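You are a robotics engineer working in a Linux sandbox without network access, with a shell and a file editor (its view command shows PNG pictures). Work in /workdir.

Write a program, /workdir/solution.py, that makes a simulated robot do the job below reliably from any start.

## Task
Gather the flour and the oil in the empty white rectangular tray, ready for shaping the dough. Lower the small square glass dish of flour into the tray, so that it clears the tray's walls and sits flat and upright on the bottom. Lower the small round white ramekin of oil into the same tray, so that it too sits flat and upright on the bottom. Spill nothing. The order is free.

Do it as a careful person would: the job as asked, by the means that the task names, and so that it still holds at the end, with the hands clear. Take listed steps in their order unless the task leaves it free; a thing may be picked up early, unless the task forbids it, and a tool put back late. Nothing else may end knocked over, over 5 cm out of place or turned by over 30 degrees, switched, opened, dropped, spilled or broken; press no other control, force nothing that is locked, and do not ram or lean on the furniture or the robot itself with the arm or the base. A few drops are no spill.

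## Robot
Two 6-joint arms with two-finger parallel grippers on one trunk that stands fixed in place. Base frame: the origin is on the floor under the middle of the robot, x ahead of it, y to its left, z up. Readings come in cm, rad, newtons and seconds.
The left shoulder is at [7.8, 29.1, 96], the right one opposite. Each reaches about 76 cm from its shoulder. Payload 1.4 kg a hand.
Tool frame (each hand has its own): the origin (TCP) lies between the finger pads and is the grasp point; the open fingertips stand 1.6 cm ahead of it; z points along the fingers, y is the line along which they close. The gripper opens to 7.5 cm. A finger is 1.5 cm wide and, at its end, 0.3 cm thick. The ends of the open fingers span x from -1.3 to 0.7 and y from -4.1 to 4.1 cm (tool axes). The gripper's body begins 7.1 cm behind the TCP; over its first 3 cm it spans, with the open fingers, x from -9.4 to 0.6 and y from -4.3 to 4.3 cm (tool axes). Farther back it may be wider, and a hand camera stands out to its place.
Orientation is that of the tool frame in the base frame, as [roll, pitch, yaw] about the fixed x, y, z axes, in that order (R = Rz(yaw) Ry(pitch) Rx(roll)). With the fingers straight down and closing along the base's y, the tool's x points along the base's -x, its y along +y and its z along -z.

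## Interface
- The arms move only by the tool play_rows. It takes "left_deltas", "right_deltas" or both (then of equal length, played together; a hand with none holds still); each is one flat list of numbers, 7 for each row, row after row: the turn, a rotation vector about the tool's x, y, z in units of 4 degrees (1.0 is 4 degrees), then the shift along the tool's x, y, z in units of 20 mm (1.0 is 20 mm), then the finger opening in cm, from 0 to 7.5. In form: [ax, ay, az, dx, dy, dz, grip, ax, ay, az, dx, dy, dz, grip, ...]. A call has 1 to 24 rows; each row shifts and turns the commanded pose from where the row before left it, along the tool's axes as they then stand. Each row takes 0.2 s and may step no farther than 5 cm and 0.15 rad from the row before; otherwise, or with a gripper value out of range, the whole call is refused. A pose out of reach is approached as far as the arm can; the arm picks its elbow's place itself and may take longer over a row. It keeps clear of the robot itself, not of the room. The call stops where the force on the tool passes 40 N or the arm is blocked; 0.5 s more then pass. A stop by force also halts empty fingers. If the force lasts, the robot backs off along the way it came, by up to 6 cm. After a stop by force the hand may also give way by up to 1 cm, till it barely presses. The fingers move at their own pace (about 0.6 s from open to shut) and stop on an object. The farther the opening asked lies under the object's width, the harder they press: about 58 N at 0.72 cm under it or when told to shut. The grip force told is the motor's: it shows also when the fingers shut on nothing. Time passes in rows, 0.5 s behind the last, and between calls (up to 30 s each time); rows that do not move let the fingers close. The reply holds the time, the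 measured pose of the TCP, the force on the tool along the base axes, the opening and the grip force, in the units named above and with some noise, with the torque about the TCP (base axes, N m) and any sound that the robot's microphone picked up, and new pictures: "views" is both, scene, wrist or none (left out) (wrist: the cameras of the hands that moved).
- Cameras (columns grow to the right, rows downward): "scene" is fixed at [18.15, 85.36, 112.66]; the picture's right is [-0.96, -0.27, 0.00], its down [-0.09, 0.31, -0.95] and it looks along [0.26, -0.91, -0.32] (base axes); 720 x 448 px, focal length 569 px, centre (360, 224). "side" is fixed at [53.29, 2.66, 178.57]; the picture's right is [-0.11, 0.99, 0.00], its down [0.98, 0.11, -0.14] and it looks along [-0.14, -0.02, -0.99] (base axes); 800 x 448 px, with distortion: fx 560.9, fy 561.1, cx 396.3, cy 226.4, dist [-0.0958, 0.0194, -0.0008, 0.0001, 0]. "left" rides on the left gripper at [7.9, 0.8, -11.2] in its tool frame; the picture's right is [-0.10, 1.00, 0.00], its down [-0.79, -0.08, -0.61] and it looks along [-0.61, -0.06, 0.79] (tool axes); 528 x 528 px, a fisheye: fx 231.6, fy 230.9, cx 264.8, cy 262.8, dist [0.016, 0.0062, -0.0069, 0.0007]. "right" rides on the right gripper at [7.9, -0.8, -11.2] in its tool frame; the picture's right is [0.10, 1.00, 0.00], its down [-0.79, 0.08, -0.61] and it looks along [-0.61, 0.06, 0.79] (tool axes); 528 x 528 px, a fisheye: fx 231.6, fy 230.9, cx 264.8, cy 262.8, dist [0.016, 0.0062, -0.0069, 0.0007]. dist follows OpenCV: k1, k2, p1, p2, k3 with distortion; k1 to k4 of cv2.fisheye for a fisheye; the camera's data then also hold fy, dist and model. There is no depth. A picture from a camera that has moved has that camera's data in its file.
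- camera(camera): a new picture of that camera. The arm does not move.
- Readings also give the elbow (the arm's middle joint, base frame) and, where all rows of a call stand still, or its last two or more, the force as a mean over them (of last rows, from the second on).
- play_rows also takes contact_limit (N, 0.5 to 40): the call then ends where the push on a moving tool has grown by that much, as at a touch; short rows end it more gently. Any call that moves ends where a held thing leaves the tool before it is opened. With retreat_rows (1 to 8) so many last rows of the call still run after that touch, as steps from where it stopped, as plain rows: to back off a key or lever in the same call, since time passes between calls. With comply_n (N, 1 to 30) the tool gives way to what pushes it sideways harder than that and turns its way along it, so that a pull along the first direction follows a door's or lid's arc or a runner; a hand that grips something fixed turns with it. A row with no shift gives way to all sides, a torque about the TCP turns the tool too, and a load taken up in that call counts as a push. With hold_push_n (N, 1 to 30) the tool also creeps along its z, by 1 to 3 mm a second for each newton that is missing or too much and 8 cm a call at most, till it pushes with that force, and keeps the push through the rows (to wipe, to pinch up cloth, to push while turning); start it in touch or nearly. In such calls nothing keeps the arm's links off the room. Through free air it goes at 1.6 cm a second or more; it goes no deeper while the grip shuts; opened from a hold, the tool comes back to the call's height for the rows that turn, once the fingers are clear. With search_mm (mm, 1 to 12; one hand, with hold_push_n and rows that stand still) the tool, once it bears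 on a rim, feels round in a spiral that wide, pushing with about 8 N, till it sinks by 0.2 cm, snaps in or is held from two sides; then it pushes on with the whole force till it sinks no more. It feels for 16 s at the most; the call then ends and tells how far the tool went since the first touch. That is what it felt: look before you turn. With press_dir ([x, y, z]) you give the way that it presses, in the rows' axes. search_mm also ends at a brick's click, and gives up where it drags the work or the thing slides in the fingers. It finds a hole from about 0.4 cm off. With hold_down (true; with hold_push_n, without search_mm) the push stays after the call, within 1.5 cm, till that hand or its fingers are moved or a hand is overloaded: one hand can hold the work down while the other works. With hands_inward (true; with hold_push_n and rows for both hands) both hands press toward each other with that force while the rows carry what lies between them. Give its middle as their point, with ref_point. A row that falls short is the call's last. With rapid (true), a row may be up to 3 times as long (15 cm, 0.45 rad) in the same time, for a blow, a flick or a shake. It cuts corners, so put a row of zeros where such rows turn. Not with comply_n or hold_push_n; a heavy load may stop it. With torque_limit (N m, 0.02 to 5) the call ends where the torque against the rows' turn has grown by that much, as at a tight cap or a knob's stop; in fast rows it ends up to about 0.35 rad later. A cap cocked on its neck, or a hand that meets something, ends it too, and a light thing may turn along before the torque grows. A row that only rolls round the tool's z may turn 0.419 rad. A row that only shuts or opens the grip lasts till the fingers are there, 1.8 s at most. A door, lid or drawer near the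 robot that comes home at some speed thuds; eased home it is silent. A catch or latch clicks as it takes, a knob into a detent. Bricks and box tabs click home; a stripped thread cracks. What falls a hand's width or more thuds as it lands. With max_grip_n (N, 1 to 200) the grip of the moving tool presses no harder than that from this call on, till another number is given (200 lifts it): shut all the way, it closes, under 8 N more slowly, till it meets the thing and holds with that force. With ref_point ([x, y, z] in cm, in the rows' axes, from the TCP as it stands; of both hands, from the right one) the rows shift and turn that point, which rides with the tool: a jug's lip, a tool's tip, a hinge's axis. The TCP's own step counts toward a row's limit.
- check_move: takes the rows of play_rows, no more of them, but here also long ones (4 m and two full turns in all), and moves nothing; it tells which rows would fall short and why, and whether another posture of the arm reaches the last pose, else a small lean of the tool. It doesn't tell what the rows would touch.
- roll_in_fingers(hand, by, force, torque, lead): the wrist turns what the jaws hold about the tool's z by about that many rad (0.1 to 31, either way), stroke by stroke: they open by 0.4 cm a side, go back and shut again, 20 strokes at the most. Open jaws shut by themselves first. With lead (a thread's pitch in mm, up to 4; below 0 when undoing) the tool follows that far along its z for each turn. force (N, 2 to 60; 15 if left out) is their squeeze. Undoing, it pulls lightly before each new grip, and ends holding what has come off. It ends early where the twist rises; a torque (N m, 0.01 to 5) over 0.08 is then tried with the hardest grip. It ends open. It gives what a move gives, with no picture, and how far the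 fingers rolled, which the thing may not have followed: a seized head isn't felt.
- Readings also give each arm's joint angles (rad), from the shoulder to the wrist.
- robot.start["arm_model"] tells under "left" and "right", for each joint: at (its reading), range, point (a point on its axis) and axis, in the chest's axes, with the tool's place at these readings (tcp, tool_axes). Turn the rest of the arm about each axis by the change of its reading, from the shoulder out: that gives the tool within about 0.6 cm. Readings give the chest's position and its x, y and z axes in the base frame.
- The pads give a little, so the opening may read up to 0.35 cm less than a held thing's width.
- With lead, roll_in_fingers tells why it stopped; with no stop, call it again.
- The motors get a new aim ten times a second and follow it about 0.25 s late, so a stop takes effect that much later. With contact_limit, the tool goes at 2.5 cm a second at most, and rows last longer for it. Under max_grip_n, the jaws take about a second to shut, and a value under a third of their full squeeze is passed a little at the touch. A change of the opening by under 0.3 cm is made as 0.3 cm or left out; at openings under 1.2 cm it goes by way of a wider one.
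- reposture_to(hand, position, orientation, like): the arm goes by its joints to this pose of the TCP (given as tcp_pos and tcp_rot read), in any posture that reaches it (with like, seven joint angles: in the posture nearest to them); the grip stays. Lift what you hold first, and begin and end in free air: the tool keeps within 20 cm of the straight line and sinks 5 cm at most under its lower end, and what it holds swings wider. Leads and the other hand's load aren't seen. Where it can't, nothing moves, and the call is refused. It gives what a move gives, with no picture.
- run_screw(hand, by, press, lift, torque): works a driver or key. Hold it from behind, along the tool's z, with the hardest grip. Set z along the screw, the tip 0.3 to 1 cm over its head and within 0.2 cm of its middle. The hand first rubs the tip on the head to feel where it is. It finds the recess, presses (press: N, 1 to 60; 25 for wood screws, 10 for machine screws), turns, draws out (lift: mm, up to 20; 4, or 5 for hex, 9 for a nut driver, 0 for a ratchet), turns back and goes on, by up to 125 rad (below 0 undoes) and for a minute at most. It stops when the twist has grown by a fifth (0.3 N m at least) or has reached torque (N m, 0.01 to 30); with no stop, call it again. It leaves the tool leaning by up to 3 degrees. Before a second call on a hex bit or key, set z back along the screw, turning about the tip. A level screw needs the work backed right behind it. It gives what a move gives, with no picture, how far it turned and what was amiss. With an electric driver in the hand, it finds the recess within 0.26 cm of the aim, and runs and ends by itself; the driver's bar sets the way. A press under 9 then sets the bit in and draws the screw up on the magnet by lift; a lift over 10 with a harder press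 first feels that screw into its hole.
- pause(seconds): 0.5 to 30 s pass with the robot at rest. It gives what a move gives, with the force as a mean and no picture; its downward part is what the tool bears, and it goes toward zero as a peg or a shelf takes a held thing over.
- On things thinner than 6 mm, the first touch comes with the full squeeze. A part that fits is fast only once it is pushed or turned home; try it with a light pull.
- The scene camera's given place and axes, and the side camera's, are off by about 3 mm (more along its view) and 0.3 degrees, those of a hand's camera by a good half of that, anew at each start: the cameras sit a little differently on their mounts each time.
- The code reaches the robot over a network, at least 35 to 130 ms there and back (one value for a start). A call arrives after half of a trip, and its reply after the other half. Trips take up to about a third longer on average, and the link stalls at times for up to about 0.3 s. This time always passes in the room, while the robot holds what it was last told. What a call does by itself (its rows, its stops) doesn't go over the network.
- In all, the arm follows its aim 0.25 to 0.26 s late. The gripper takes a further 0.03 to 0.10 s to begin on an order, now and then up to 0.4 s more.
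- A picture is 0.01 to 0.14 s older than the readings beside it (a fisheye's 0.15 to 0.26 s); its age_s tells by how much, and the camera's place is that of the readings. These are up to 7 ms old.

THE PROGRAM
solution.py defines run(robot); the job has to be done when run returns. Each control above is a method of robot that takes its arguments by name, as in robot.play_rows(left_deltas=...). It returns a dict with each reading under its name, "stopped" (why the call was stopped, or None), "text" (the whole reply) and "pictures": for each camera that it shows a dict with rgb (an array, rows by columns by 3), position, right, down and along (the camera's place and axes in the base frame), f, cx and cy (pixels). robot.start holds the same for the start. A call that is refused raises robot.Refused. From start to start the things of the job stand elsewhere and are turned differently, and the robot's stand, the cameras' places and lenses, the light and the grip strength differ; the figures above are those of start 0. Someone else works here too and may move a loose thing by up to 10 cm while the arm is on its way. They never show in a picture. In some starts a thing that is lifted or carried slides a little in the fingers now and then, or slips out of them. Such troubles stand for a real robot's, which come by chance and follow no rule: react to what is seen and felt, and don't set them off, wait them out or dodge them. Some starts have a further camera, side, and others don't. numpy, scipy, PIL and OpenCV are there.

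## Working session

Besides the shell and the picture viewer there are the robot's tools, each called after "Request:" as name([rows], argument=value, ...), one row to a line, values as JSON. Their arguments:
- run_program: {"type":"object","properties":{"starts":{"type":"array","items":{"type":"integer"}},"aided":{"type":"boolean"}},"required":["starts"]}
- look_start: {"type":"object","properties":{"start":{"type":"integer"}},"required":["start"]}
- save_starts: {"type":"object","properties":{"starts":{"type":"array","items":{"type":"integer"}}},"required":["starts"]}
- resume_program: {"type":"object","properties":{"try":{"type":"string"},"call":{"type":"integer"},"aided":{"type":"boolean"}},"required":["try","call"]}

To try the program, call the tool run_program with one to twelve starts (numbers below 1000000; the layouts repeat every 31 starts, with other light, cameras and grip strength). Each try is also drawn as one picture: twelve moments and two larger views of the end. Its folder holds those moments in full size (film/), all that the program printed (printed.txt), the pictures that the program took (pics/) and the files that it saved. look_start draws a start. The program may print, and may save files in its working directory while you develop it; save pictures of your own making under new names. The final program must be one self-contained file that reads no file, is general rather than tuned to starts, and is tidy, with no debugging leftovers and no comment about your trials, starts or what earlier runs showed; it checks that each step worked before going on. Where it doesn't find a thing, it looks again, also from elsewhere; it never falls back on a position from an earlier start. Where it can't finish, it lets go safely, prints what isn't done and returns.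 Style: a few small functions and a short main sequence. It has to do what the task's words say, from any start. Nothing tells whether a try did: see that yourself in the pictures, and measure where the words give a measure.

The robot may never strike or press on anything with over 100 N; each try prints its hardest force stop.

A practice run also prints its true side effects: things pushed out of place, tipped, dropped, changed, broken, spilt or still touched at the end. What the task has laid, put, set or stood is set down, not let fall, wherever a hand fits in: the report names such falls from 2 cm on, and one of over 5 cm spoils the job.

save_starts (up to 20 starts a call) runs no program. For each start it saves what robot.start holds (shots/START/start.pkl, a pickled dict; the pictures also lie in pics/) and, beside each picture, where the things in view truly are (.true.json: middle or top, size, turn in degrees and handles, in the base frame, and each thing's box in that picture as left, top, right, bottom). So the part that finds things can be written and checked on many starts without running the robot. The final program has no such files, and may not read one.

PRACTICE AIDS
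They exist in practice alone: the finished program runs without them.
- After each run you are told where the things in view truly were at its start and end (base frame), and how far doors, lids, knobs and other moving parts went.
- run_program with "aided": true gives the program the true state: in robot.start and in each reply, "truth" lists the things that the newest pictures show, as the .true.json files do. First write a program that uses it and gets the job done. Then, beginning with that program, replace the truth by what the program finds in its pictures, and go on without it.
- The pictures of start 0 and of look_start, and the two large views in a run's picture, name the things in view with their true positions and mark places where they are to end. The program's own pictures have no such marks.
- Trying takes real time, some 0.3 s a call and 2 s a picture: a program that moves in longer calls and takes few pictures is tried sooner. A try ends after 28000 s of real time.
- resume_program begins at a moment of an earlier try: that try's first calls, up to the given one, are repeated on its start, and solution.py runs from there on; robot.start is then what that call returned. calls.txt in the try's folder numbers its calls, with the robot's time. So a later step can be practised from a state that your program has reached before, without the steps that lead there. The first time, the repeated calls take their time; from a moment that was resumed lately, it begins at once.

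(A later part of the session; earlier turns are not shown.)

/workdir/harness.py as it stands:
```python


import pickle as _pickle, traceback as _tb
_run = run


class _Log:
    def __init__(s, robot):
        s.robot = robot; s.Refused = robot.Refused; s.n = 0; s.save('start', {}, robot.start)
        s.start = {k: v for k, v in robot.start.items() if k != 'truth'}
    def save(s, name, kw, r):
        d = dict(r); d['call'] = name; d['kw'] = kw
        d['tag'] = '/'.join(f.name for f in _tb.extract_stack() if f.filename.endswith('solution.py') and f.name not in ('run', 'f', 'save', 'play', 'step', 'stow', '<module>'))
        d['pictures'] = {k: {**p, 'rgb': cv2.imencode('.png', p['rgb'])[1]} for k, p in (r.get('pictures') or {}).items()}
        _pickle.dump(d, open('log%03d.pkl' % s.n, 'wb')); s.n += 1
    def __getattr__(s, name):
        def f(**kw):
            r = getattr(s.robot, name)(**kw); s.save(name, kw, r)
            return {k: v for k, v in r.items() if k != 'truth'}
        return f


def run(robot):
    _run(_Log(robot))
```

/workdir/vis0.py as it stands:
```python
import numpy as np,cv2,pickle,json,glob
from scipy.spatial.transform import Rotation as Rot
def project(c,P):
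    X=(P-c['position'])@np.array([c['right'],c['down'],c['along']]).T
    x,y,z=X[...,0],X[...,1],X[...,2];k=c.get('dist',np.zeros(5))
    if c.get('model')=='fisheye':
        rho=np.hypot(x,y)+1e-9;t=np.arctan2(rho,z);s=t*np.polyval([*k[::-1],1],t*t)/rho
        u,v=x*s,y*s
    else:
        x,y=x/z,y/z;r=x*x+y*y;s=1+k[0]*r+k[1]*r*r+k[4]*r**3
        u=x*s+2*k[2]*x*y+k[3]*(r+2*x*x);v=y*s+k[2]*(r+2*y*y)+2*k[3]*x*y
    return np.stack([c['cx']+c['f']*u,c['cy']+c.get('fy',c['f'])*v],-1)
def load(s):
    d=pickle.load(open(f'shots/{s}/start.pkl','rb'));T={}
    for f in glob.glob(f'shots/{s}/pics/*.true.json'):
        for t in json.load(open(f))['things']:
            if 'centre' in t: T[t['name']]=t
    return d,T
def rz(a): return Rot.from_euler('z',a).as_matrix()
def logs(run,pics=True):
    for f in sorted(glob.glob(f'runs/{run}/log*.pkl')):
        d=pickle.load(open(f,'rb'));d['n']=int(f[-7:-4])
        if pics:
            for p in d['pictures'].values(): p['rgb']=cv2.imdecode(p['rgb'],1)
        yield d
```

```bash
cd /workdir && wc -l core.py harness.py solution.py && cat core.py
```

```text
  803 core.py
   24 harness.py
  827 solution.py
 1654 total
"""Put the glass dish of flour and the ramekin of oil into the white tray.

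Both dishes are wider than the jaws, so each is pinched by its wall. The hand cameras
find a thing by fitting its outline, which also tells how far the hand truly leans.
A dish too far off for a steep grip is first set down nearer and taken anew.
Lengths are in cm and angles in rad, in the base frame.
"""
from collections import namedtuple
from contextlib import suppress
from dataclasses import dataclass, replace
from functools import cache

import cv2
import numpy as np
from scipy.spatial.transform import Rotation

UP = np.array([0.0, 0.0, 1.0])
TABLE = 76.0
TRAY_FLOOR = 0.4
LOW, HIGH = 3.0, 8.0                # height of a carried dish's foot: over the table, over rims
JAWS_TO_TAKE, JAWS_TO_LEAVE = 3.2, 2.4
TILTS = np.radians(np.arange(18, 67, 3))
STEEP = np.radians(43)              # tilted farther, the hand camera hangs lower than the rims
HEADINGS = np.radians(np.arange(0, 360, 10))
CAMERA = np.array([7.9, 0.0, -11.2])
BASES = {"left": np.array([6.0, 30.0, 96.0]), "right": np.array([6.0, -30.0, 96.0])}
LOOKOUTS = [(45, 15), (58, -12), (45, -50), (35, 35), (68, 8), (33, -10), (62, -45), (60, 40)]

# The outline that shows: a rounded box, narrower by taper at its foot.
Body = namedtuple("Body", "half corner taper foot top")
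# A dish's wall: its radius and rim height, how deep the fingers go and how it leans between them.
Wall = namedtuple("Wall", "radius rim depth hang")
# outer: half widths over all; period: the turn after which it looks the same; noise: how far the real
# outline strays from the body; match: the least that is believed; slot: its place along the tray.
Kind = namedtuple("Kind", "name body outer period noise match wall slot", defaults=(None, None))
FLOUR = Kind("flour dish", Body((4.67, 4.67), 1.6, 0.4, 0.5, 4.25), (5.4, 5.4), np.pi / 2, 0.45, 0.45,
             Wall(4.9, 5.2, 3.0, np.radians(10.5)), 5.7)
OIL = Kind("ramekin", Body((4.47, 4.47), 4.47, 0.3, 0.0, 4.5), (4.5, 4.5), 0.0, 0.12, 0.7,
           Wall(4.1, 4.6, 2.35, np.radians(1)), 6.7)
TRAY = Kind("tray", Body((8.5, 14.0), 2.0, 0.0, 0.0, 5.0), (8.5, 14.0), np.pi, 0.15, 0.6)
DISHES = (FLOUR, OIL)

Sight = namedtuple("Sight", "thing lean match seen doubt oil rough", defaults=(None, 1.0, 1.0, 0.0, 0.0, 0.0))
Load = namedtuple("Load", "kind place axes")        # a held dish, in the tool frame
Plan = namedtuple("Plan", "cost hand side tilt heading goal swing final", defaults=(True,))


class Trouble(Exception):
    """A step did not work."""


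# ---------------------------------------------------------------- geometry

def turn(vector):
    return Rotation.from_rotvec(vector).as_matrix()


def turn_of(matrix):
    return Rotation.from_matrix(matrix).as_rotvec()


def level(heading):
    return np.stack([np.cos(heading), np.sin(heading), 0 * heading], -1)


def wrap(angle, period=2 * np.pi):
    return (angle + period / 2) % period - period / 2


def nearest_yaw(yaw, wanted, period):
    """Of the turns at which a thing looks the same, the one nearest to the wanted one."""
    return wanted + wrap(yaw - wanted, period) if period else wanted


def dot(a, b):
    return (a * b).sum(-1)


def tool_axes(heading, tilt, roll=0.0):
    """Fingers down, tilted toward the heading, then rolled about the heading."""
    heading, tilt, roll = np.broadcast_arrays(heading, tilt, roll)
    ahead, roll, tilt = level(heading), roll[..., None], tilt[..., None]
    y = np.cross(UP, ahead) * np.cos(roll) + UP * np.sin(roll)
    z = ahead * np.sin(tilt) - np.cross(ahead, y) * np.cos(tilt)
    return np.stack([np.cross(y, z), y, z], -1)


def posture(name, tcp, axes):
    """An arm's stretch from shoulder to wrist, and its wrist's pitch and roll, at these poses."""
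    x, z = axes[..., 0], axes[..., 2]
    wrist = tcp - 16.63 * z - 4.4 * x - BASES[name]
    out = level(np.arctan2(wrist[..., 1], wrist[..., 0]))
    across = np.cross(UP, out)
    link = z - dot(z, across)[..., None] * across
    link /= np.linalg.norm(link, axis=-1, keepdims=True)
    joint = wrist - 7.4 * link - 2.0 * out
    stretch = np.linalg.norm(joint, axis=-1)
    forearm = np.arctan2(dot(joint, out), joint[..., 2]) + np.arccos(np.minimum(stretch / 51.62, 1))
    pitch = np.arctan2(dot(link, out), link[..., 2]) % (2 * np.pi) - forearm - 0.24
    x_unrolled = np.cross(across, link)
    return stretch, pitch, np.arctan2(dot(x, np.cross(z, x_unrolled)), dot(x, x_unrolled))


@dataclass
class Thing:
    """A thing that stands upright, with the middle of its foot at place."""
    kind: Kind
    place: np.ndarray
    yaw: float

    @property
    def axes(self):
        return turn(UP * self.yaw)

    def gap(self, points):
        """How far points lie outside the thing, seen from above."""
        corner = self.kind.body.corner
        q = np.abs((points - self.place) @ self.axes)[..., :2] - self.kind.outer + corner
        return np.linalg.norm(np.maximum(q, 0), axis=-1) + np.minimum(q.max(-1), 0) - corner

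    def distance(self, other):
        return np.linalg.norm((self.place - other.place)[:2])

    def holds(self, other):
        return other.kind is not self.kind and self.gap(other.place) < 1 - other.kind.outer[0]

    def moved(self, old, new):
        """This thing, carried along with another from its old pose to its new one."""
        return Thing(self.kind, new.place + new.axes @ old.axes.T @ (self.place - old.place),
                     self.yaw + new.yaw - old.yaw)


# ---------------------------------------------------------------- seeing

class View:
    """One picture of a hand camera, with the hand's known lean taken out."""

    def __init__(self, hand):
        self.camera = camera = hand.reading["pictures"][hand.name]
        self.tcp, self.tool = hand.pose()
        fix = self.tool @ hand.lean.T @ self.tool.T
        self.eye = self.tcp + (np.asarray(camera["position"]) - self.tcp) @ fix
        self.axes = np.array([camera["right"], camera["down"], camera["along"]]) @ fix
        soft = cv2.GaussianBlur(camera["rgb"].astype(np.float32), (0, 0), 0.9)
        self.free = cv2.circle(np.zeros(soft.shape[:2], np.float32), (264, 264), 255, 1, -1)
        self.free[328:] = 0
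        finger = np.array([[0.7, 0, 1.6], [-0.8, 0, 1.6], [0.7, 0.3, 1.6], [-0.8, 0.3, 1.6],
                           [-6, 0, -4.5], [0.7, 0, -5.6], [0.7, 2.7, -5.6], [0.7, 2.3, -3.8]])
        for side in (1, -1):
            self.hide(self.tcp + ((finger + [0, hand.width() / 2, 0]) * [1, side, 1]) @ self.tool.T)
        red, green, blue = np.log(soft + 12).transpose(2, 0, 1)
        pink = np.maximum(0, red + blue - 2 * green + 0.05)
        self.pale = 0.5 + 0.5 * np.tanh((0.55 - red + green - 1.5 * pink) / 0.35)   # wood is 0
        self.white = (self.pale > 0.6) & (blue - red < 0.2) & (blue > np.percentile(blue[self.free > 0], 20) + 0.3)
        self.light = green
        self.olive = (green - blue - 1.5 * np.abs(red - green)).clip(0)
        grain = np.sqrt(cv2.cornerMinEigenVal(soft.mean(-1), 7).clip(0))
        self.rough = ((grain / np.median(grain[self.free > 0]) - 1.5) / 1.5).clip(0, 1)
        self.rough *= cv2.erode(self.white.astype(np.uint8), np.ones((9, 9), np.uint8))

    def project(self, points):
        camera, seen = self.camera, (points - self.eye) @ self.axes.T
        off_axis = np.hypot(seen[..., 0], seen[..., 1]) + 1e-9
        angle = np.arctan2(off_axis, seen[..., 2])
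        bent = angle * np.polyval([*camera["dist"][3::-1], 1], np.minimum(angle, 1.4) ** 2)
        focal = np.array([camera["f"], camera["fy"]])
        return seen[..., :2] * (bent / off_axis)[..., None] * focal + [camera["cx"], camera["cy"]]

    def cover(self, points):
        hull = cv2.convexHull(self.project(points).astype(np.int32))
        return cv2.fillConvexPoly(np.zeros(self.free.shape, np.uint8), hull, 1)

    def hide(self, points):
        self.free[cv2.dilate(self.cover(points), np.ones((7, 7), np.uint8)) > 0] = 0

    def read(self, image, pixels):
        """The image at these pixels; nan where they are hidden."""
        grid = (pixels - 0.5).astype(np.float32).reshape(len(pixels), -1, 2)
        value, free = (cv2.remap(i, grid, None, cv2.INTER_LINEAR) for i in (image, self.free))
        return np.where(free > 0.99, value, np.nan).reshape(pixels.shape[:-1])

    def mean(self, image, points):
        """The image's mean over each row of points; nan where most of them are hidden."""
        values = self.read(image, self.project(points))
        count = np.isfinite(values).sum(1)
        return np.nansum(values, 1) / np.where(count > 0.4 * values.shape[1], count, np.nan)


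@cache
def ring(body, count=72):
    """Points round the body's top edge, at height 0, and their outward normals."""
    a, b = np.array(body.half) - body.corner
    angles = np.r_[np.linspace(np.arange(4), np.arange(1, 5), 9, axis=1).ravel(), 4] * np.pi / 2
    centres = np.repeat([[a, b, 0], [-a, b, 0], [-a, -b, 0], [a, -b, 0], [a, b, 0]], [9] * 4 + [1], 0)
    path = centres + body.corner * level(angles)
    run = np.r_[0, np.cumsum(np.linalg.norm(np.diff(path, axis=0), axis=1) + 1e-9)]
    at = (np.arange(count) + 0.5) / count * run[-1]
    return np.stack([np.interp(at, run, c) for c in path.T], 1), level(np.interp(at, run, angles))


def rims(body, scale=1.0):
    """The body's lower and upper edge, scaled about its middle."""
    (points, normals), middle = ring(body), UP * (body.foot + body.top) / 2
    edges = np.array([points - body.taper * normals + UP * body.foot, points + UP * body.top])
    return middle + scale * (edges - middle)


def outline(body, eye):
    """Points and tangents of the outline seen from eye, in the body's own frame."""
    (foot, top), normals = rims(body), ring(body)[1]
    facing = dot(normals * (body.top - body.foot) - UP * body.taper, eye - top) > 0
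    points, tangents = [np.where(facing[:, None], foot, top)], [np.cross(UP, normals)]
    for k in np.flatnonzero(facing != np.roll(facing, 1)):
        k -= facing[k]
        points.append(foot[k] + np.linspace(0.1, 0.8, 7)[:, None] * (top[k] - foot[k]))
        tangents.append(np.tile((top[k] - foot[k]) / 5, (7, 1)))
    return np.vstack(points), np.vstack(tangents)


def match_edges(view, body, place, axes, width):
    """Outline points, the sharp pale edges near them, their normals and how well they match."""
    points, tangents = outline(body, axes.T @ (view.eye - place))
    pixels = view.project(place + points @ axes.T)
    normals = (view.project(place + (points + 0.05 * tangents) @ axes.T) - pixels)[:, ::-1] * [1, -1]
    normals *= np.sign(dot(normals, pixels - view.project(place + 2.5 * axes[:, 2])))[:, None]
    normals /= np.linalg.norm(normals, axis=1, keepdims=True) + 1e-9
    span = int(2.5 * width) + 1
    steps = np.arange(-span - 5, span + 6)
    line, light = (view.read(i, pixels[:, None] + steps[:, None] * normals[:, None]) for i in (view.pale, view.light))
    fine, broad = line[:, 3:-7] - line[:, 7:-3], line[:, :-10] - line[:, 10:]
    glare = (light[:, 7:-3] - light[:, 3:-7]).clip(0, 0.15) * (np.minimum(line[:, 3:-7], line[:, 7:-3]) > 0.55)
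    edge = np.nan_to_num(np.fmax(np.fmin(fine, 1.6 * fine - 0.6 * broad), glare)) ** 2
    near = np.exp(-0.5 * (steps[5:-5] / width) ** 2)
    pull = (edge / (edge + 0.25 ** 2) * near) ** 2
    shift = pull @ steps[5:-5] / (pull.sum(1) + 1e-12)
    match = (edge / (edge + 0.08 ** 2) * near).max(1)
    match[np.isnan(fine[:, span])] = np.nan
    return points, pixels + normals * shift[:, None], normals, match


def fit(view, kind, place, axes, prior, search=1.5):
    """The pose whose outline suits the picture and the prior; its match, share in sight and doubt in cm."""
    scale = view.camera["f"] / np.linalg.norm(view.eye - place)
    finest = max(1.3, 0.13 * scale)
    for width in np.geomspace(max(search * scale, finest), finest, 14):
        points, edges, normals, match = match_edges(view, kind.body, place, axes, width)
        weight = np.sqrt(np.nan_to_num(match)) / np.hypot(width, 2 * kind.noise * scale)

        def misfit(step):
            p, a = place + step[:3], turn(step[3:]) @ axes
            return np.r_[weight * dot(view.project(p + points @ a.T) - edges, normals), prior(p, a)]

        now = misfit(np.zeros(6))
        slope = np.stack([(misfit(1e-4 * e) - now) / 1e-4 for e in np.eye(6)], 1)
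        spread = np.linalg.inv(slope.T @ slope + np.diag([0.03] * 3 + [3] * 3))
        step = -1.2 * spread @ slope.T @ now
        place, axes = place + step[:3], turn(step[3:]) @ axes
    points, _, _, match = match_edges(view, kind.body, place, axes, finest)
    size = np.isfinite(match) / np.linalg.norm(place + points @ axes.T - view.eye, axis=1)
    doubt = np.sqrt(np.linalg.eigvalsh(spread[:2, :2])[1])
    return place, axes, np.nan_to_num(match) @ size / (size.sum() + 1e-9), np.isfinite(match).mean(), doubt


def is_white(view, kind, place, axes):
    """Whether no wood shows inside an outline, and it is light but for the oil and the shade."""
    inside = view.cover(place + np.vstack(rims(kind.body, 0.85)) @ axes.T) * view.free > 0
    return (inside.sum() > 30 and (view.pale[inside] > 0.6).mean() > 0.88
            and view.white[inside].mean() > (0.75 if kind is TRAY else 0.4))


def patch(body, scale, height):
    """Points that fill a level patch shaped like the body."""
    return np.vstack(ring(body, 16)[0] * scale * np.sqrt(np.linspace(0.1, 1, 4))[:, None, None]) + UP * height


def oiliness(view, places, axes):
    """How much more olive the middle of a ramekin at each of these places is than its rim."""
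    middle, rim = patch(OIL.body, 0.4, 3.2), ring(OIL.body, 24)[0] * 0.95 + UP * 4.5
    return np.subtract(*(view.mean(view.olive, places[:, None] + p @ axes.T) for p in (middle, rim)))


def roughness(view, places, axes):
    """How grainy the top of a dish of flour at each of these places is, from 0 to 1."""
    return view.mean(view.rough, places[:, None] + patch(FLOUR.body, 0.85, FLOUR.body.top) @ axes.T)


def sight(view, guess, sure=np.inf, search=1.5):
    """Fit a standing thing near a guess that is sure to so many cm; None if it isn't there."""
    def prior(p, a):
        height = a[:, 2] @ (view.tcp - p) - (view.tcp[2] - TABLE)
        twist = turn_of(a @ guess.axes.T)[2]
        return np.r_[a[:2, 2] / 0.04, height / 0.6, (p - guess.place)[:2] / sure, twist * 20 / sure]

    place, axes, match, seen, doubt = fit(view, guess.kind, guess.place, guess.axes, prior, search)
    if axes[2, 2] < np.cos(0.17) or not is_white(view, guess.kind, place, axes):
        return None
    lean = turn(np.cross(axes[:, 2], UP))
    upright, ray = lean @ axes, view.eye - place - 3.2 * UP
    thing = Thing(guess.kind, view.tcp + lean @ (place - view.tcp), np.arctan2(upright[1, 0], upright[0, 0]))
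    oil = oiliness(view, place[None], axes)[0] if ray[2] > 0.5 * np.linalg.norm(ray) else np.nan
    return Sight(thing, lean, match, seen, doubt, oil, roughness(view, place[None], axes)[0])
< truncated lines 307-511 >


# ---------------------------------------------------------------- planning

def grip_pose(kind, place, side, tilt, heading):
    """The tool's pose on a dish's wall; the dish lies to this side of the heading."""
    side, tilt, heading = np.broadcast_arrays(side, tilt, heading)
    wall, ahead = kind.wall, level(heading)
    depth = wall.depth * np.interp(tilt, [0.7, 1.05], [1.0, 0.7])
    height = wall.rim - depth + 1.6 * np.cos(tilt) + 0.7 * np.sin(tilt)
    back = np.interp(tilt, [0.7, 1.05], [0.5, 0.9])
    tcp = place - (side * wall.radius)[..., None] * np.cross(UP, ahead) - back[..., None] * ahead
    return tcp + height[..., None] * UP, tool_axes(heading, tilt, side * wall.hang)


def headings_for(thing):
    return thing.yaw + np.arange(4) * np.pi / 2 if thing.kind.period else HEADINGS


def strain(name, thing, others, rise):
    """How awkward each grip on a thing is, by side, tilt and heading; inf where it can't be had."""
    side, tilt, heading = np.meshgrid([1, -1], TILTS, headings_for(thing), indexing="ij")
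    tcp, axes = grip_pose(thing.kind, thing.place * [1, 1, 0] + UP * TABLE, side, tilt, heading)
    stretch, pitch, roll = posture(name, tcp + UP * rise, axes)
    camera, finger = tcp + axes @ CAMERA, tcp - 2.2 * side[..., None] * axes[..., 1]
    cost = ((tilt - 0.35) / 0.3) ** 2 + (roll / 0.7) ** 2 + (stretch - 49).clip(0) ** 2
    barred = (stretch > 51.3) | (abs(pitch) > 1.45) | (abs(roll) > 1.6)
    barred |= (camera[..., 0] < 20) & (camera[..., 2] < 91)
    for other in others:
        room = abs(other.gap(finger)) if other.kind is TRAY else other.gap(finger)
        cost += 2 * (1.5 - room).clip(0) ** 2
        barred |= (room < 0.3) | (tilt > STEEP) & (other.gap(camera) < 4)
    return np.where(barred, np.inf, cost)


def best_plan(dish, goals, others, hands, rise, bias=()):
    """The least awkward hand and grip that serve the dish both where it is and at a goal.

    bias holds earlier plans, each with the extra cost of a grip like its own.
    """
    plans = []
    for hand in hands:
        taking = strain(hand.name, dish, others, rise)
        if rise > LOW + 1:
            taking[:, TILTS > STEEP] = np.inf
        for plan, extra in bias:
            if plan.hand is hand:
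                taking[int(plan.side < 0)] += extra * np.exp(-4 * wrap(headings_for(dish) - plan.heading) ** 2)
        for goal in goals:
            swing = wrap(headings_for(goal) - headings_for(dish)[:, None])
            cost = taking[..., None] + strain(hand.name, goal, others, rise)[:, :, None] + 0.4 * swing ** 2
            cost[..., abs(swing) > 2.2] = np.inf
            s, t, a, b = np.unravel_index(cost.argmin(), cost.shape)
            plans.append(Plan(cost.min(), hand, (1, -1)[s], TILTS[t], headings_for(dish)[a], goal, swing[a, b]))
    return min(plans, key=lambda plan: plan.cost)


def slots(kind, tray, others):
    """Where a dish may go in the tray: at either end, or amid the room that the other one leaves."""
    along, offsets, end = tray.axes[:, 1], [kind.slot, -kind.slot], TRAY.outer[1] - 0.3
    for other in filter(tray.holds, others):
        at = (other.place - tray.place) @ along
        room = end + abs(at) - other.kind.outer[0]
        if room < 2 * kind.outer[0] + 1.5:
            raise Trouble("no room is left in the tray")
        offsets = [-np.sign(at) * (end - room / 2)]
    return [Thing(kind, tray.place + offset * along + UP * TRAY_FLOOR, tray.yaw) for offset in offsets]


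def legs(start, goal):
    """The ends of short, equal legs from one pose of a dish to another."""
    count = np.ceil(max(start.distance(goal) / 9, abs(goal.yaw - start.yaw) / 0.5))
    return [Thing(start.kind, start.place + share * (goal.place - start.place), start.yaw + share * (goal.yaw - start.yaw))
            for share in np.arange(1, count + 1) / count]


def way_is_free(dish, goal, others, margin, behind=np.zeros(3)):
    """Whether a dish, and the hand camera behind it, can go low and straight to a goal."""
    path = dish.place + np.linspace(0, 1, 30)[:, None] * (goal.place - dish.place)
    size = np.hypot(*dish.kind.outer) if dish.kind.period else dish.kind.outer[0]
    rooms = [np.minimum(o.gap(path) - size, o.gap(path + behind) - 2) for o in others]
    return all(room.min() > min(margin, room[0] - 0.3) for room in rooms)


def free_spots(dish, others, corners):
    """Spots for a dish on the bare table between the places where the things first stood."""
    places = [np.array([a, b, 8 - a - b]) / 8 @ corners for a in range(9) for b in range(9 - a)]
    return [replace(dish, place=place + UP * dish.place[2]) for place in places
            if min(o.gap(place) for o in others) > dish.kind.outer[0] + 4]


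def make_plan(dish, tray, others, corners, hands, bias):
    """Straight into the tray if one steep grip serves; else to a free spot from which one does."""
    goals = slots(dish.kind, tray, others)
    plans = [best_plan(dish, goals, others, hands, HIGH, bias)]
    for spot in free_spots(dish, others, corners) if plans[0].cost > 15 else []:
        first = best_plan(dish, [spot], others, hands, LOW, bias)
        behind = -13.5 * level(first.heading) * (first.tilt > STEEP)
        if np.isfinite(first.cost) and spot.distance(dish) > 3 and way_is_free(dish, spot, others, 3.5, behind):
            then = best_plan(spot, goals, others, hands, HIGH)
            crowding = max(0, dish.kind.outer[0] + 7 - min(o.gap(spot.place) for o in others))
            cost = 0.2 * first.cost + then.cost + 0.1 * spot.distance(dish) + crowding ** 2
            plans.append(first._replace(cost=cost, final=False))
    plan = min(plans, key=lambda plan: plan.cost)
    if not np.isfinite(plan.cost):
        raise Trouble(f"no grip reaches the {dish.kind.name}")
    return plan


# ---------------------------------------------------------------- the job

class Job:
    def __init__(self, robot):
        self.hands = [Hand(robot, name) for name in BASES]
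        self.troubles = Trouble, robot.Refused
        self.to_do = DISHES     # the dishes not yet seen in the tray
        self.hand = None        # the one at work; the other stays parked
        self.things = {}        # where each was last seen; a held dish: where it could be put back
        self.handled = set()
        self.failed = []        # the last plan, till it has worked
        self.corners = None

    def call_up(self, hand):
        if hand is not self.hand:
            self.hand = next(other for other in self.hands if other is not hand)
            self.hand.park()
            self.hand = hand

    def others(self, kind):
        return [thing for thing in self.things.values() if thing.kind is not kind]

    def survey(self):
        """Look from one high place after another till the tray and both dishes have been seen well."""
        best = dict.fromkeys((TRAY, *DISHES))
        for kind, point in [(k, t.place) for k, t in self.things.items()] + [(None, p) for p in LOOKOUTS]:
            if quality(best.get(kind)) > 0.75:
                continue
            self.call_up(min(self.hands, key=lambda h: np.hypot(*(BASES[h.name][:2] - point[:2]))))
            self.hand.hover(point)
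            view = self.hand.look()
            found = {k: max(detect(view, k, view.tcp + 12 * view.axes[2], 45), key=quality, default=None) for k in best}
            if quality(found[TRAY]) > 0.75 and np.linalg.norm(found[TRAY].thing.place - view.eye) < 53:
                self.hand.learn_lean(found[TRAY])
                for k, dish in contents(View(self.hand), found[TRAY].thing).items():
                    if k in self.handled and self.things[TRAY].gap(dish.place) < 8:
                        found[k] = Sight(dish)
            best = {k: max(best[k], found[k], key=quality) for k in best}
            if all(quality(b) > 0.75 for b in best.values()):
                break
        for kind, found in best.items():
            if quality(found) < 0.5:
                raise Trouble(f"the {kind.name} is not to be seen")
        self.things = {kind: found.thing for kind, found in best.items()}
        self.to_do = [kind for kind in DISHES if not self.things[TRAY].holds(self.things[kind])]
        if self.corners is None:
            self.corners = np.array([thing.place * [1, 1, 0] for thing in self.things.values()])

    def relocate(self, view, kind):
        """Find a thing where it was last seen, or nearby; returns whether it shows."""
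        last = self.things[kind]
        found = track(view, last, self.others(kind))
        if not found:
            return False
        self.hand.learn_lean(found)
        now = replace(found.thing, yaw=nearest_yaw(found.thing.yaw, last.yaw, kind.period))
        for thing in filter(last.holds, self.others(kind)):
            self.things[thing.kind] = thing.moved(last, now)
        self.things[kind] = now
        return True

    def approach(self, kind):
        """Plan a grip, and look at the dish from above it till the plan suits what is seen."""
        plan = None
        for _ in range(4):
            dish, bias = self.things[kind], [(p, 2.0) for p in self.failed] + [(plan, -2.5)] * bool(plan)
            plan = make_plan(dish, self.things[TRAY], self.others(kind), self.corners, self.hands, bias)
            tcp, axes = grip_pose(kind, dish.place, plan.side, plan.tilt, plan.heading)
            lookout = tcp + 12 * UP + (BASES[plan.hand.name] - tcp) * [0.06, 0.06, 0]
            here, now = plan.hand.pose()
            if np.linalg.norm(lookout - here) < 4 and np.linalg.norm(turn_of(axes @ now.T)) < 0.4 and bias[len(self.failed):]:
                break
            self.call_up(plan.hand)
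            self.hand.jaws = JAWS_TO_TAKE
            self.hand.move(lookout, axes, speed=2.5)
            self.relocate(self.hand.look(), TRAY)
            if not self.relocate(View(self.hand), kind):
                raise Trouble(f"the {kind.name} is not where it was")
        return plan

    def take(self, kind, plan):
        """Lower the jaws round the wall, looking again on the way, and shut them."""
        def grip():
            dish = self.things[kind]
            return grip_pose(kind, dish.place, plan.side, plan.tilt, nearest_yaw(dish.yaw, plan.heading, kind.period))

        hand, planned = self.hand, self.things[kind]
        hand.move(grip()[0] + 4.5 * UP, grip()[1], within=0.5)
        if not self.relocate(hand.look(), kind) or self.things[kind].distance(planned) > 2.5:
            raise Trouble(f"the {kind.name} has been moved")
        hand.move(grip()[0] + 2.3 * UP, grip()[1])
        hand.move(*grip(), within=0.4)
        self.relocate(hand.look(), kind)
        dish, (tcp, axes), (here, now) = self.things[kind], grip(), hand.pose()
        if np.linalg.norm(tcp - here) > 1.3:
            raise Trouble(f"the fingers did not get round the wall of the {kind.name}")
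        hand.grip(0.0)
        if not 0.2 < hand.width() < 1.6:
            raise Trouble(f"the fingers missed the wall of the {kind.name}")
        held, across = now.T @ (dish.place - here), axes[:, 1] @ (dish.place - tcp)
        hand.load = Load(kind, np.array([held[0], across, held[2]]), axes.T @ dish.axes)
        self.handled.add(kind)

    def carry_low(self, goal, margin):
        """Lift the dish a little and take it toward the goal for as long as the way is free."""
        hand, kind = self.hand, goal.kind
        hand.bring(self.things[kind], LOW, speed=0.7, within=1.0)
        for ahead in legs(self.things[kind], goal):
            slid, view = hand.check_load()
            if slid:
                raise Trouble(f"the {kind.name} has slid in the fingers")
            self.relocate(view, TRAY)
            if not way_is_free(self.things[kind], ahead, self.others(kind), margin):
                break
            hand.glide(ahead, LOW)
            self.things[kind] = ahead
        return self.things[kind]

    def carry_over(self, dish, goal):
        """Lift the dish above the rims and take it over its place in the tray; returns that place."""
        hand, kind = self.hand, dish.kind
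        hand.bring(dish, HIGH, within=1.0)
        for _ in range(5):
            slid, view = hand.check_load()
            seen = self.relocate(view, TRAY)
            slot = min(slots(kind, self.things[TRAY], self.others(kind)), key=goal.distance)
            goal = replace(slot, yaw=nearest_yaw(slot.yaw, goal.yaw, kind.period))
            if dish.distance(goal) < 2.5:
                if not seen:
                    raise Trouble("the tray is no longer in sight")
                return goal
            if slid and not self.things[TRAY].holds(dish):
                raise Trouble(f"the {kind.name} has slid in the fingers")
            for dish in legs(dish, goal):
                hand.glide(dish, HIGH)
        raise Trouble("the tray keeps moving")

    def shift(self):
        """Take the next dish into the tray, or to a spot from which the tray can be reached."""
        kind = self.to_do[0]
        plan = self.approach(kind)
        self.failed = [plan]
        self.take(kind, plan)
        goal = replace(plan.goal, yaw=nearest_yaw(plan.goal.yaw, self.things[kind].yaw + plan.swing, kind.period))
        spot = self.carry_low(goal, 4.0 if plan.final else 2.5)
        if plan.final:
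            spot = self.carry_over(spot, goal)
        self.hand.set_down(spot)
        self.things[kind], self.failed = spot, []
        self.hand.let_go()

    def put_back(self):
        """Set a held dish down on the nearest bare spot."""
        hand = self.hand
        if hand.load:
            spot = last = self.things[hand.load.kind]
            others = self.others(last.kind)
            if hand.load_over(last) > LOW + 1.5:
                if min(o.gap(last.place) for o in others) < last.kind.outer[0] + 1.5:
                    spot = min(free_spots(last, others, self.corners), key=last.distance, default=last)
                hand.step(UP * max(0.0, HIGH + 0.5 - hand.load_over(last)))
                hand.bring(spot, HIGH)
            hand.set_down(spot)
            self.things[spot.kind] = spot

    def attempt(self, step):
        """Run a step; if it fails, say why and free the hand. Returns whether it worked."""
        try:
            step()
        except self.troubles as trouble:
            print(f"Setback: {trouble}.")
            for remedy in (self.put_back, self.hand.let_go):
                with suppress(*self.troubles):
                    remedy()
            return False
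        return True


def run(robot):
    job = Job(robot)
    for moves_left in range(24, -1, -1):
        seen = job.attempt(job.survey) or job.attempt(job.survey)
        if not (seen and job.to_do and moves_left):
            break
        job.attempt(job.shift)
    job.attempt(job.hand.park)
    for kind in job.to_do:
        print(f"Not done: the {kind.name} has not been seen standing in the tray.")
```

```bash
cd /workdir && cat harness.py && cat fin.py && cat grips.py && ls runs | tail -20
```

```text
import pickle as _pickle, traceback as _tb
_run = run


class _Log:
    def __init__(s, robot):
        s.robot = robot; s.Refused = robot.Refused; s.n = 0; s.save('start', {}, robot.start)
        s.start = {k: v for k, v in robot.start.items() if k != 'truth'}
    def save(s, name, kw, r):
        d = dict(r); d['call'] = name; d['kw'] = kw
        d['tag'] = '/'.join(f.name for f in _tb.extract_stack() if f.filename.endswith('solution.py') and f.name not in ('run', 'f', 'save', 'play', 'step', 'stow', '<module>'))
        d['pictures'] = {k: {**p, 'rgb': cv2.imencode('.png', p['rgb'])[1]} for k, p in (r.get('pictures') or {}).items()}
        _pickle.dump(d, open('log%03d.pkl' % s.n, 'wb')); s.n += 1
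    def __getattr__(s, name):
        def f(**kw):
            r = getattr(s.robot, name)(**kw); s.save(name, kw, r)
            return {k: v for k, v in r.items() if k != 'truth'}
        return f


def run(robot):
    _run(_Log(robot))
"""end state of each run from the truth log"""
import sys
from vis0 import *
np.set_printoptions(precision=1,suppress=True,linewidth=220)
for run in sorted(sum([glob.glob('runs/'+p) for p in sys.argv[1:]],[]),key=lambda r:(r[:8],int(r.split('start')[1]))):
    run=run[5:];T={};T0=None;F=0
    for d in logs(run,False):
        for t in d.get('truth') or []:
            if 'centre' in t:T[t['name']]=t
        T0=T0 or dict(T);F=max(F,*(np.linalg.norm(d[h+'_ft_force']) for h in('left','right')))
    tr=T['dough tray'];R=rz(np.radians(tr['yaw']));f,o=((np.array(T[n]['centre'])-tr['centre'])@R for n in('flour tub','oil dish'))
    fy=(T['flour tub']['yaw']-tr['yaw']+45)%90-45
    print(run,'%3.0fs'%d['clock'],'flour',f,'yaw%.0f t%.0f'%(fy,T['flour tub'].get('tilt',0)),'oil',o,'t%.0f'%T['oil dish'].get('tilt',0),'tray moved %.1f'%np.linalg.norm(np.subtract(tr['centre'],T0['dough tray']['centre'])),'F%.0f'%F,'|',open(f'runs/{run}/printed.txt').read().replace('Setback: ','').replace('\n',' ')[:150])
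import sys
from vis0 import *
np.set_printoptions(precision=1,suppress=True,linewidth=220)
for run in sorted(sum([glob.glob('runs/'+p) for p in sys.argv[1:]],[])):
    run=run[5:];T={};g=None;prev=None
    for d in logs(run,False):
        old=dict(T)
        for t in d.get('truth') or []:
            if 'centre' in t:T[t['name']]=t
        h='left' if 'left_deltas' in d['kw'] else 'right';tag=d['tag']
        p=np.array(d[h+'_tcp_pos']);R=Rot.from_euler('xyz',d[h+'_tcp_rot']).as_matrix()
        for n in('flour tub','oil dish','dough tray'):
            if n in old and (not g or g['n']!=n) and np.linalg.norm(np.subtract(old[n]['centre'],T[n]['centre']))>1.0 and not tag.endswith('take/grip'):
                print('   %s call %d %s: %s moved by %s'%(run,d['n'],tag[-26:],n,np.subtract(T[n]['centre'],old[n]['centre'])))
        if tag.endswith('take/grip'):
            n=min(('flour tub','oil dish'),key=lambda n:np.linalg.norm(np.array(T[n]['centre'])-p))
            g=dict(n=n,call=d['n'],t=d['clock'],w=d[h+'_grip_width'],F=d[h+'_grip_force'],z=p[2],tilt=np.degrees(np.arccos(-R[2,2])),push=np.linalg.norm(np.subtract(T[n]['centre'],old[n]['centre'])),rel=[],tl=[],H=[],W=[])
        elif g:
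            t=T[g['n']];w=d[h+'_grip_width']
            if w<0.2 or 'let_go' in tag:
                rel=np.array(g['rel']);jump=np.linalg.norm(np.diff(rel,axis=0),axis=1) if len(rel)>1 else np.zeros(1)
                print('%s %s%s c%d w%.2f>%.2f F%.0f z%.1f t%.0f push%.1f | %s c%d +%.0fs h%.1f>%.1f maxtilt%.0f jump%.1f end%s t%.0f'%(run[4:],g['n'][0],h[0],g['call'],g['w'],(g['W'] or [0])[-1],g['F'],g['z'],g['tilt'],g['push'],'SLIP' if w<.2 else 'down',d['n'],d['clock']-g['t'],(g['H'] or [0])[-1],p[2]-g['z'],max(g['tl'] or [0]),jump.max(),np.array(t['centre']),t.get('tilt',0)));g=None
            else:
                g['rel'].append(R.T@(np.array(t['centre'])-p));g['tl'].append(t.get('tilt',0));g['H'].append(t['centre'][2]-t['size'][2]/2-76);g['W'].append(w)
008_start3
008_start4
008_start6
008_start7
009_start2
009_start3
009_start6
009_start7
010_start1
010_start10
010_start11
010_start12
010_start13
010_start14
010_start15
010_start16
010_start4
010_start5
010_start8
010_start9
```

```bash
cd /workdir && sed -n 305,513p core.py
```

```text
    """The few poses round the centre whose outline best parts pale from wood."""
    step = 2.0 if kind is TRAY else 1.0
    grid = np.mgrid[-radius:radius:step, -radius:radius:step, 0:1].reshape(3, -1).T + [*centre[:2], TABLE]
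    in_reach = (grid[:, 0] > 18) & (np.hypot(grid[:, 0] - 6, abs(grid[:, 1]) - 30) < 85)
    grid = grid[in_reach & (np.linalg.norm(grid - view.eye, axis=1) < 68)]
    if len(grid):
        grid = grid[~(view.read(view.pale, view.project(grid[None] + UP * 3))[0] < 0.6)]
    if not len(grid):
        return []
    yaws = np.arange(0, kind.period or 0.1, np.radians(10 if kind is TRAY else 15))
    scores = []
    for yaw in yaws:
        points, normals = (v @ turn(UP * yaw).T for v in ring(kind.body, 28))
        points = grid[:, None] + points
        points[..., 2] += np.where(dot(points - view.eye, normals) > 0, kind.body.top, kind.body.foot)
        inner, outer = (view.read(view.pale, view.project(points + s * normals)) for s in (-1.2 * step, step))
        scores.append(np.nan_to_num((inner - outer).clip(-0.1, 0.5), nan=0.12).mean(1))
    score, turned, found = np.max(scores, 0), np.argmax(scores, 0), []
    while len(found) < 5 and score.max() > 0.15:
        best = score.argmax()
        found.append(Thing(kind, grid[best], yaws[turned[best]]))
        score[np.linalg.norm(grid - grid[best], axis=1) < 4] = 0
    return found


def detect(view, kind, centre, radius):
    """The sights of this kind round the centre, but for those that show the wrong contents."""
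    sights = filter(None, (sight(view, guess) for guess in likely_places(view, kind, centre, radius)))
    return [s for s in sights if not {TRAY: False, OIL: s.oil < 0.1, FLOUR: s.oil > 0.06 or s.rough < 0.4}[kind]]


def quality(found):
    """How far a sight can be trusted by itself; a dish has to be seen from above."""
    if not found or found.thing.kind in DISHES and np.isnan(found.oil + found.rough):
        return 0.0
    return found.match * min(1.0, found.seen + 0.15)


def track(view, last, others):
    """The thing where it was last seen or nearby; None if the picture doesn't tell."""
    kind, near = last.kind, sight(view, last, sure=2.0, search=2.0)
    sights = [s for s in detect(view, kind, last.place, 14) if s.match > kind.match + 0.15 and s.doubt < 1]
    if kind is TRAY:
        sights = [s for s in sights if abs(wrap(s.thing.yaw - last.yaw, kind.period)) < 0.8]
    else:
        sights = [s for s in sights if all(o.gap(s.thing.place) > 2 for o in others)]
    if near and near.match > kind.match and (near.doubt < 1 or view.eye[2] > TABLE + 14):
        sights.append(near._replace(match=near.match + 0.03))
    return max((s for s in sights if s.seen > 0.2), key=lambda s: (s.match - kind.match) * s.seen, default=None)


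def contents(view, tray):
    """The dishes in the tray: on its white, smooth floor they show by their oil and their flour."""
    grid = np.mgrid[-4:4.1:0.5, -10:10.1:0.5, 0:1].reshape(3, -1).T @ tray.axes.T + tray.place + UP * TRAY_FLOOR
    found = {}
    for kind, mark, enough in ((OIL, oiliness, 0.1), (FLOUR, roughness, 0.5)):
        score = np.nan_to_num(mark(view, grid, tray.axes))
        for other in found.values():
            score[other.gap(grid) < 3.5] = 0
        if score.max() > enough:
            weights = (score - 0.8 * score.max()).clip(0)
            found[kind] = Thing(kind, weights @ grid / weights.sum(), tray.yaw)
    return found


# ---------------------------------------------------------------- moving

class Hand:
    def __init__(self, robot, name):
        self.robot, self.name, self.reading = robot, name, robot.start
        self.lean = np.eye(3)           # from the tool's axes as read to the true ones
        self.aim = self.read_axes()     # the commanded axes, along which rows are given
        self.jaws = 7.5
        self.load = None

    def read_axes(self):
        return Rotation.from_euler("xyz", self.reading[self.name + "_tcp_rot"]).as_matrix()

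    def pose(self):
        return np.array(self.reading[self.name + "_tcp_pos"]), self.read_axes() @ self.lean

    def width(self):
        return self.reading[self.name + "_grip_width"]

    def play(self, rows, **options):
        flat = [float(v) for row in rows for v in (*row, self.jaws)]
        self.reading = self.robot.play_rows(**{self.name + "_deltas": flat}, **options)
        if self.reading["stopped"] or np.linalg.norm(turn_of(self.aim.T @ self.read_axes())) > 0.15:
            self.aim = self.read_axes()
        if self.load and self.width() < 0.2:
            name, self.load = self.load.kind.name, None
            raise Trouble(f"the {name} has left the fingers")
        if self.reading["stopped"]:
            raise Trouble(self.reading["stopped"])

    def grip(self, opening):
        self.jaws = opening
        self.play(np.zeros((4, 6)))

    def step(self, shift, twist=np.zeros(3), speed=1.0):
        """Shift and turn the commanded pose along the base axes, easing in and out."""
        count = min(24, int(max(np.linalg.norm(shift), np.linalg.norm(twist) / 0.04) / speed) + 2)
        shares = np.minimum(np.minimum(np.arange(1, count + 1), np.arange(count, 0, -1)), 2.0)
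        rows = []
        for share in shares / shares.sum():
            rows.append([*(self.aim.T @ twist * share / np.radians(4)), *(self.aim.T @ shift * share / 2)])
            self.aim = turn(twist * share) @ self.aim
        self.play(rows)

    def move(self, tcp, axes, speed=1.0, within=None):
        """Go straight to a pose; with within, go on making up for the soft joints' lag."""
        for attempt in range(4 if within else 1):
            here, now = self.pose()
            shift, twist = tcp - here, turn_of(axes @ now.T)
            if attempt and np.linalg.norm(shift) < within and np.linalg.norm(twist) < 0.035:
                return
            self.step(shift, twist, speed)
        if within and np.linalg.norm(tcp - self.pose()[0]) > within + 1.0:
            raise Trouble(f"the {self.name} hand does not get to its place")

    def hover(self, point, height=108.5):
        """Go high above the table, with the camera on a point of it."""
        out = np.array(point[:2]) - BASES[self.name][:2]
        heading, distance = np.arctan2(out[1], out[0]), np.clip(np.linalg.norm(out) - 12, 27, 44)
        place = BASES[self.name] * [1, 1, 0] + distance * level(heading) + UP * height
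        self.move(place, tool_axes(heading, np.radians(17 + 0.6 * (distance - 27))), speed=3)

    def park(self):
        self.hover(BASES[self.name] * [5, 1.5, 0], 106)

    def look(self):
        """A picture taken at rest."""
        for _ in range(3):
            before = self.pose()[0]
            self.play(np.zeros((1, 6)), views="wrist")
            if np.linalg.norm(self.pose()[0] - before) < 0.4:
                break
        return View(self)

    def learn_lean(self, found):
        """The clean outlines of the tray and the ramekin show which way is up."""
        if found.thing.kind is not FLOUR:
            self.lean = self.read_axes().T @ found.lean @ self.pose()[1]

    def check_load(self):
        """Whether the dish has slid in the jaws, and a picture with the dish masked out."""
        view, kind = self.look(), self.load.kind
        place, axes = view.tcp + view.tool @ self.load.place, view.tool @ self.load.axes
        hinge = np.cross(UP, place - view.tcp) / np.linalg.norm((place - view.tcp)[:2])

        def pinched(p, a):
            slide, twist = p + a @ axes.T @ (view.tcp - place) - view.tcp, turn_of(a @ axes.T)
            return np.r_[slide @ view.tool / [1.0, 0.15, 1.0],
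                         twist @ hinge / 0.15, twist @ view.tool[:, 1] / 0.05, twist[2] / 0.03]

        guesses = (place, axes), (view.tcp + turn(0.2 * hinge) @ (place - view.tcp) - 1.3 * UP, turn(0.2 * hinge) @ axes)
        now, now_axes, match, *_ = max((fit(view, kind, *g, pinched, 1.0) for g in guesses), key=lambda f: f[2])
        slid = match > kind.match + 0.12 and place[2] - now[2] > 0.8
        if slid:
            place, axes = now, now_axes
            self.load = Load(kind, view.tool.T @ (place - view.tcp), view.tool.T @ axes)
        view.hide(place + np.vstack(rims(kind.body, 1.15)) @ axes.T)
        return slid, view

    def load_over(self, spot):
        """The held dish's height over a spot."""
        here, axes = self.pose()
        return (here + axes @ self.load.place - spot.place)[2]

    def bring(self, spot, height, speed=1.2, within=None):
        """Move the held dish, level, to this height over a spot."""
        axes = spot.axes @ self.load.axes.T
        tcp = spot.place + UP * height - axes @ self.load.place
        if (np.abs(posture(self.name, tcp, axes)) > [53, 1.62, 2.0]).any():
            raise Trouble(f"the {self.name} hand can't reach that far with its grip")
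        self.move(tcp, axes, speed, within)

    def glide(self, spot, height):
        """Move the held dish sideways; on the way the joints make up half of a lag in height themselves."""
        self.bring(spot, (height + self.load_over(spot)) / 2)

    def set_down(self, spot):
        """Lower the dish till the ground bears it."""
        if self.load_over(spot) > 5.5:
            self.bring(spot, 6.0, within=0.6)
            self.bring(spot, 3.0)
        self.bring(spot, 1.0, speed=0.7)
        if self.load_over(spot) > 3.3:
            raise Trouble(f"the {spot.kind.name} has met something on its way down")
        self.bring(spot, -0.3, speed=0.5)
        self.bring(spot, self.load_over(spot) - 0.7, speed=0.4)

    def let_go(self):
        """Open the jaws a little and draw them out upward."""
        self.load = None
        if self.pose()[0][2] < TABLE + 20:
            self.grip(max(self.jaws, JAWS_TO_LEAVE))
            here, axes = self.pose()
            inward = (BASES[self.name] - here) * [1, 1, 0]
            self.move(here + 3.5 * UP, axes, speed=0.8)
            self.move(here + 11 * UP + 0.04 * inward, axes, speed=1.5)
            self.move(here + 18 * UP + 0.15 * inward, axes, speed=3)


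# ---------------------------------------------------------------- planning

def grip_pose(kind, place, side, tilt, heading):
    """The tool's pose on a dish's wall; the dish lies to this side of the heading."""
    side, tilt, heading = np.broadcast_arrays(side, tilt, heading)
```

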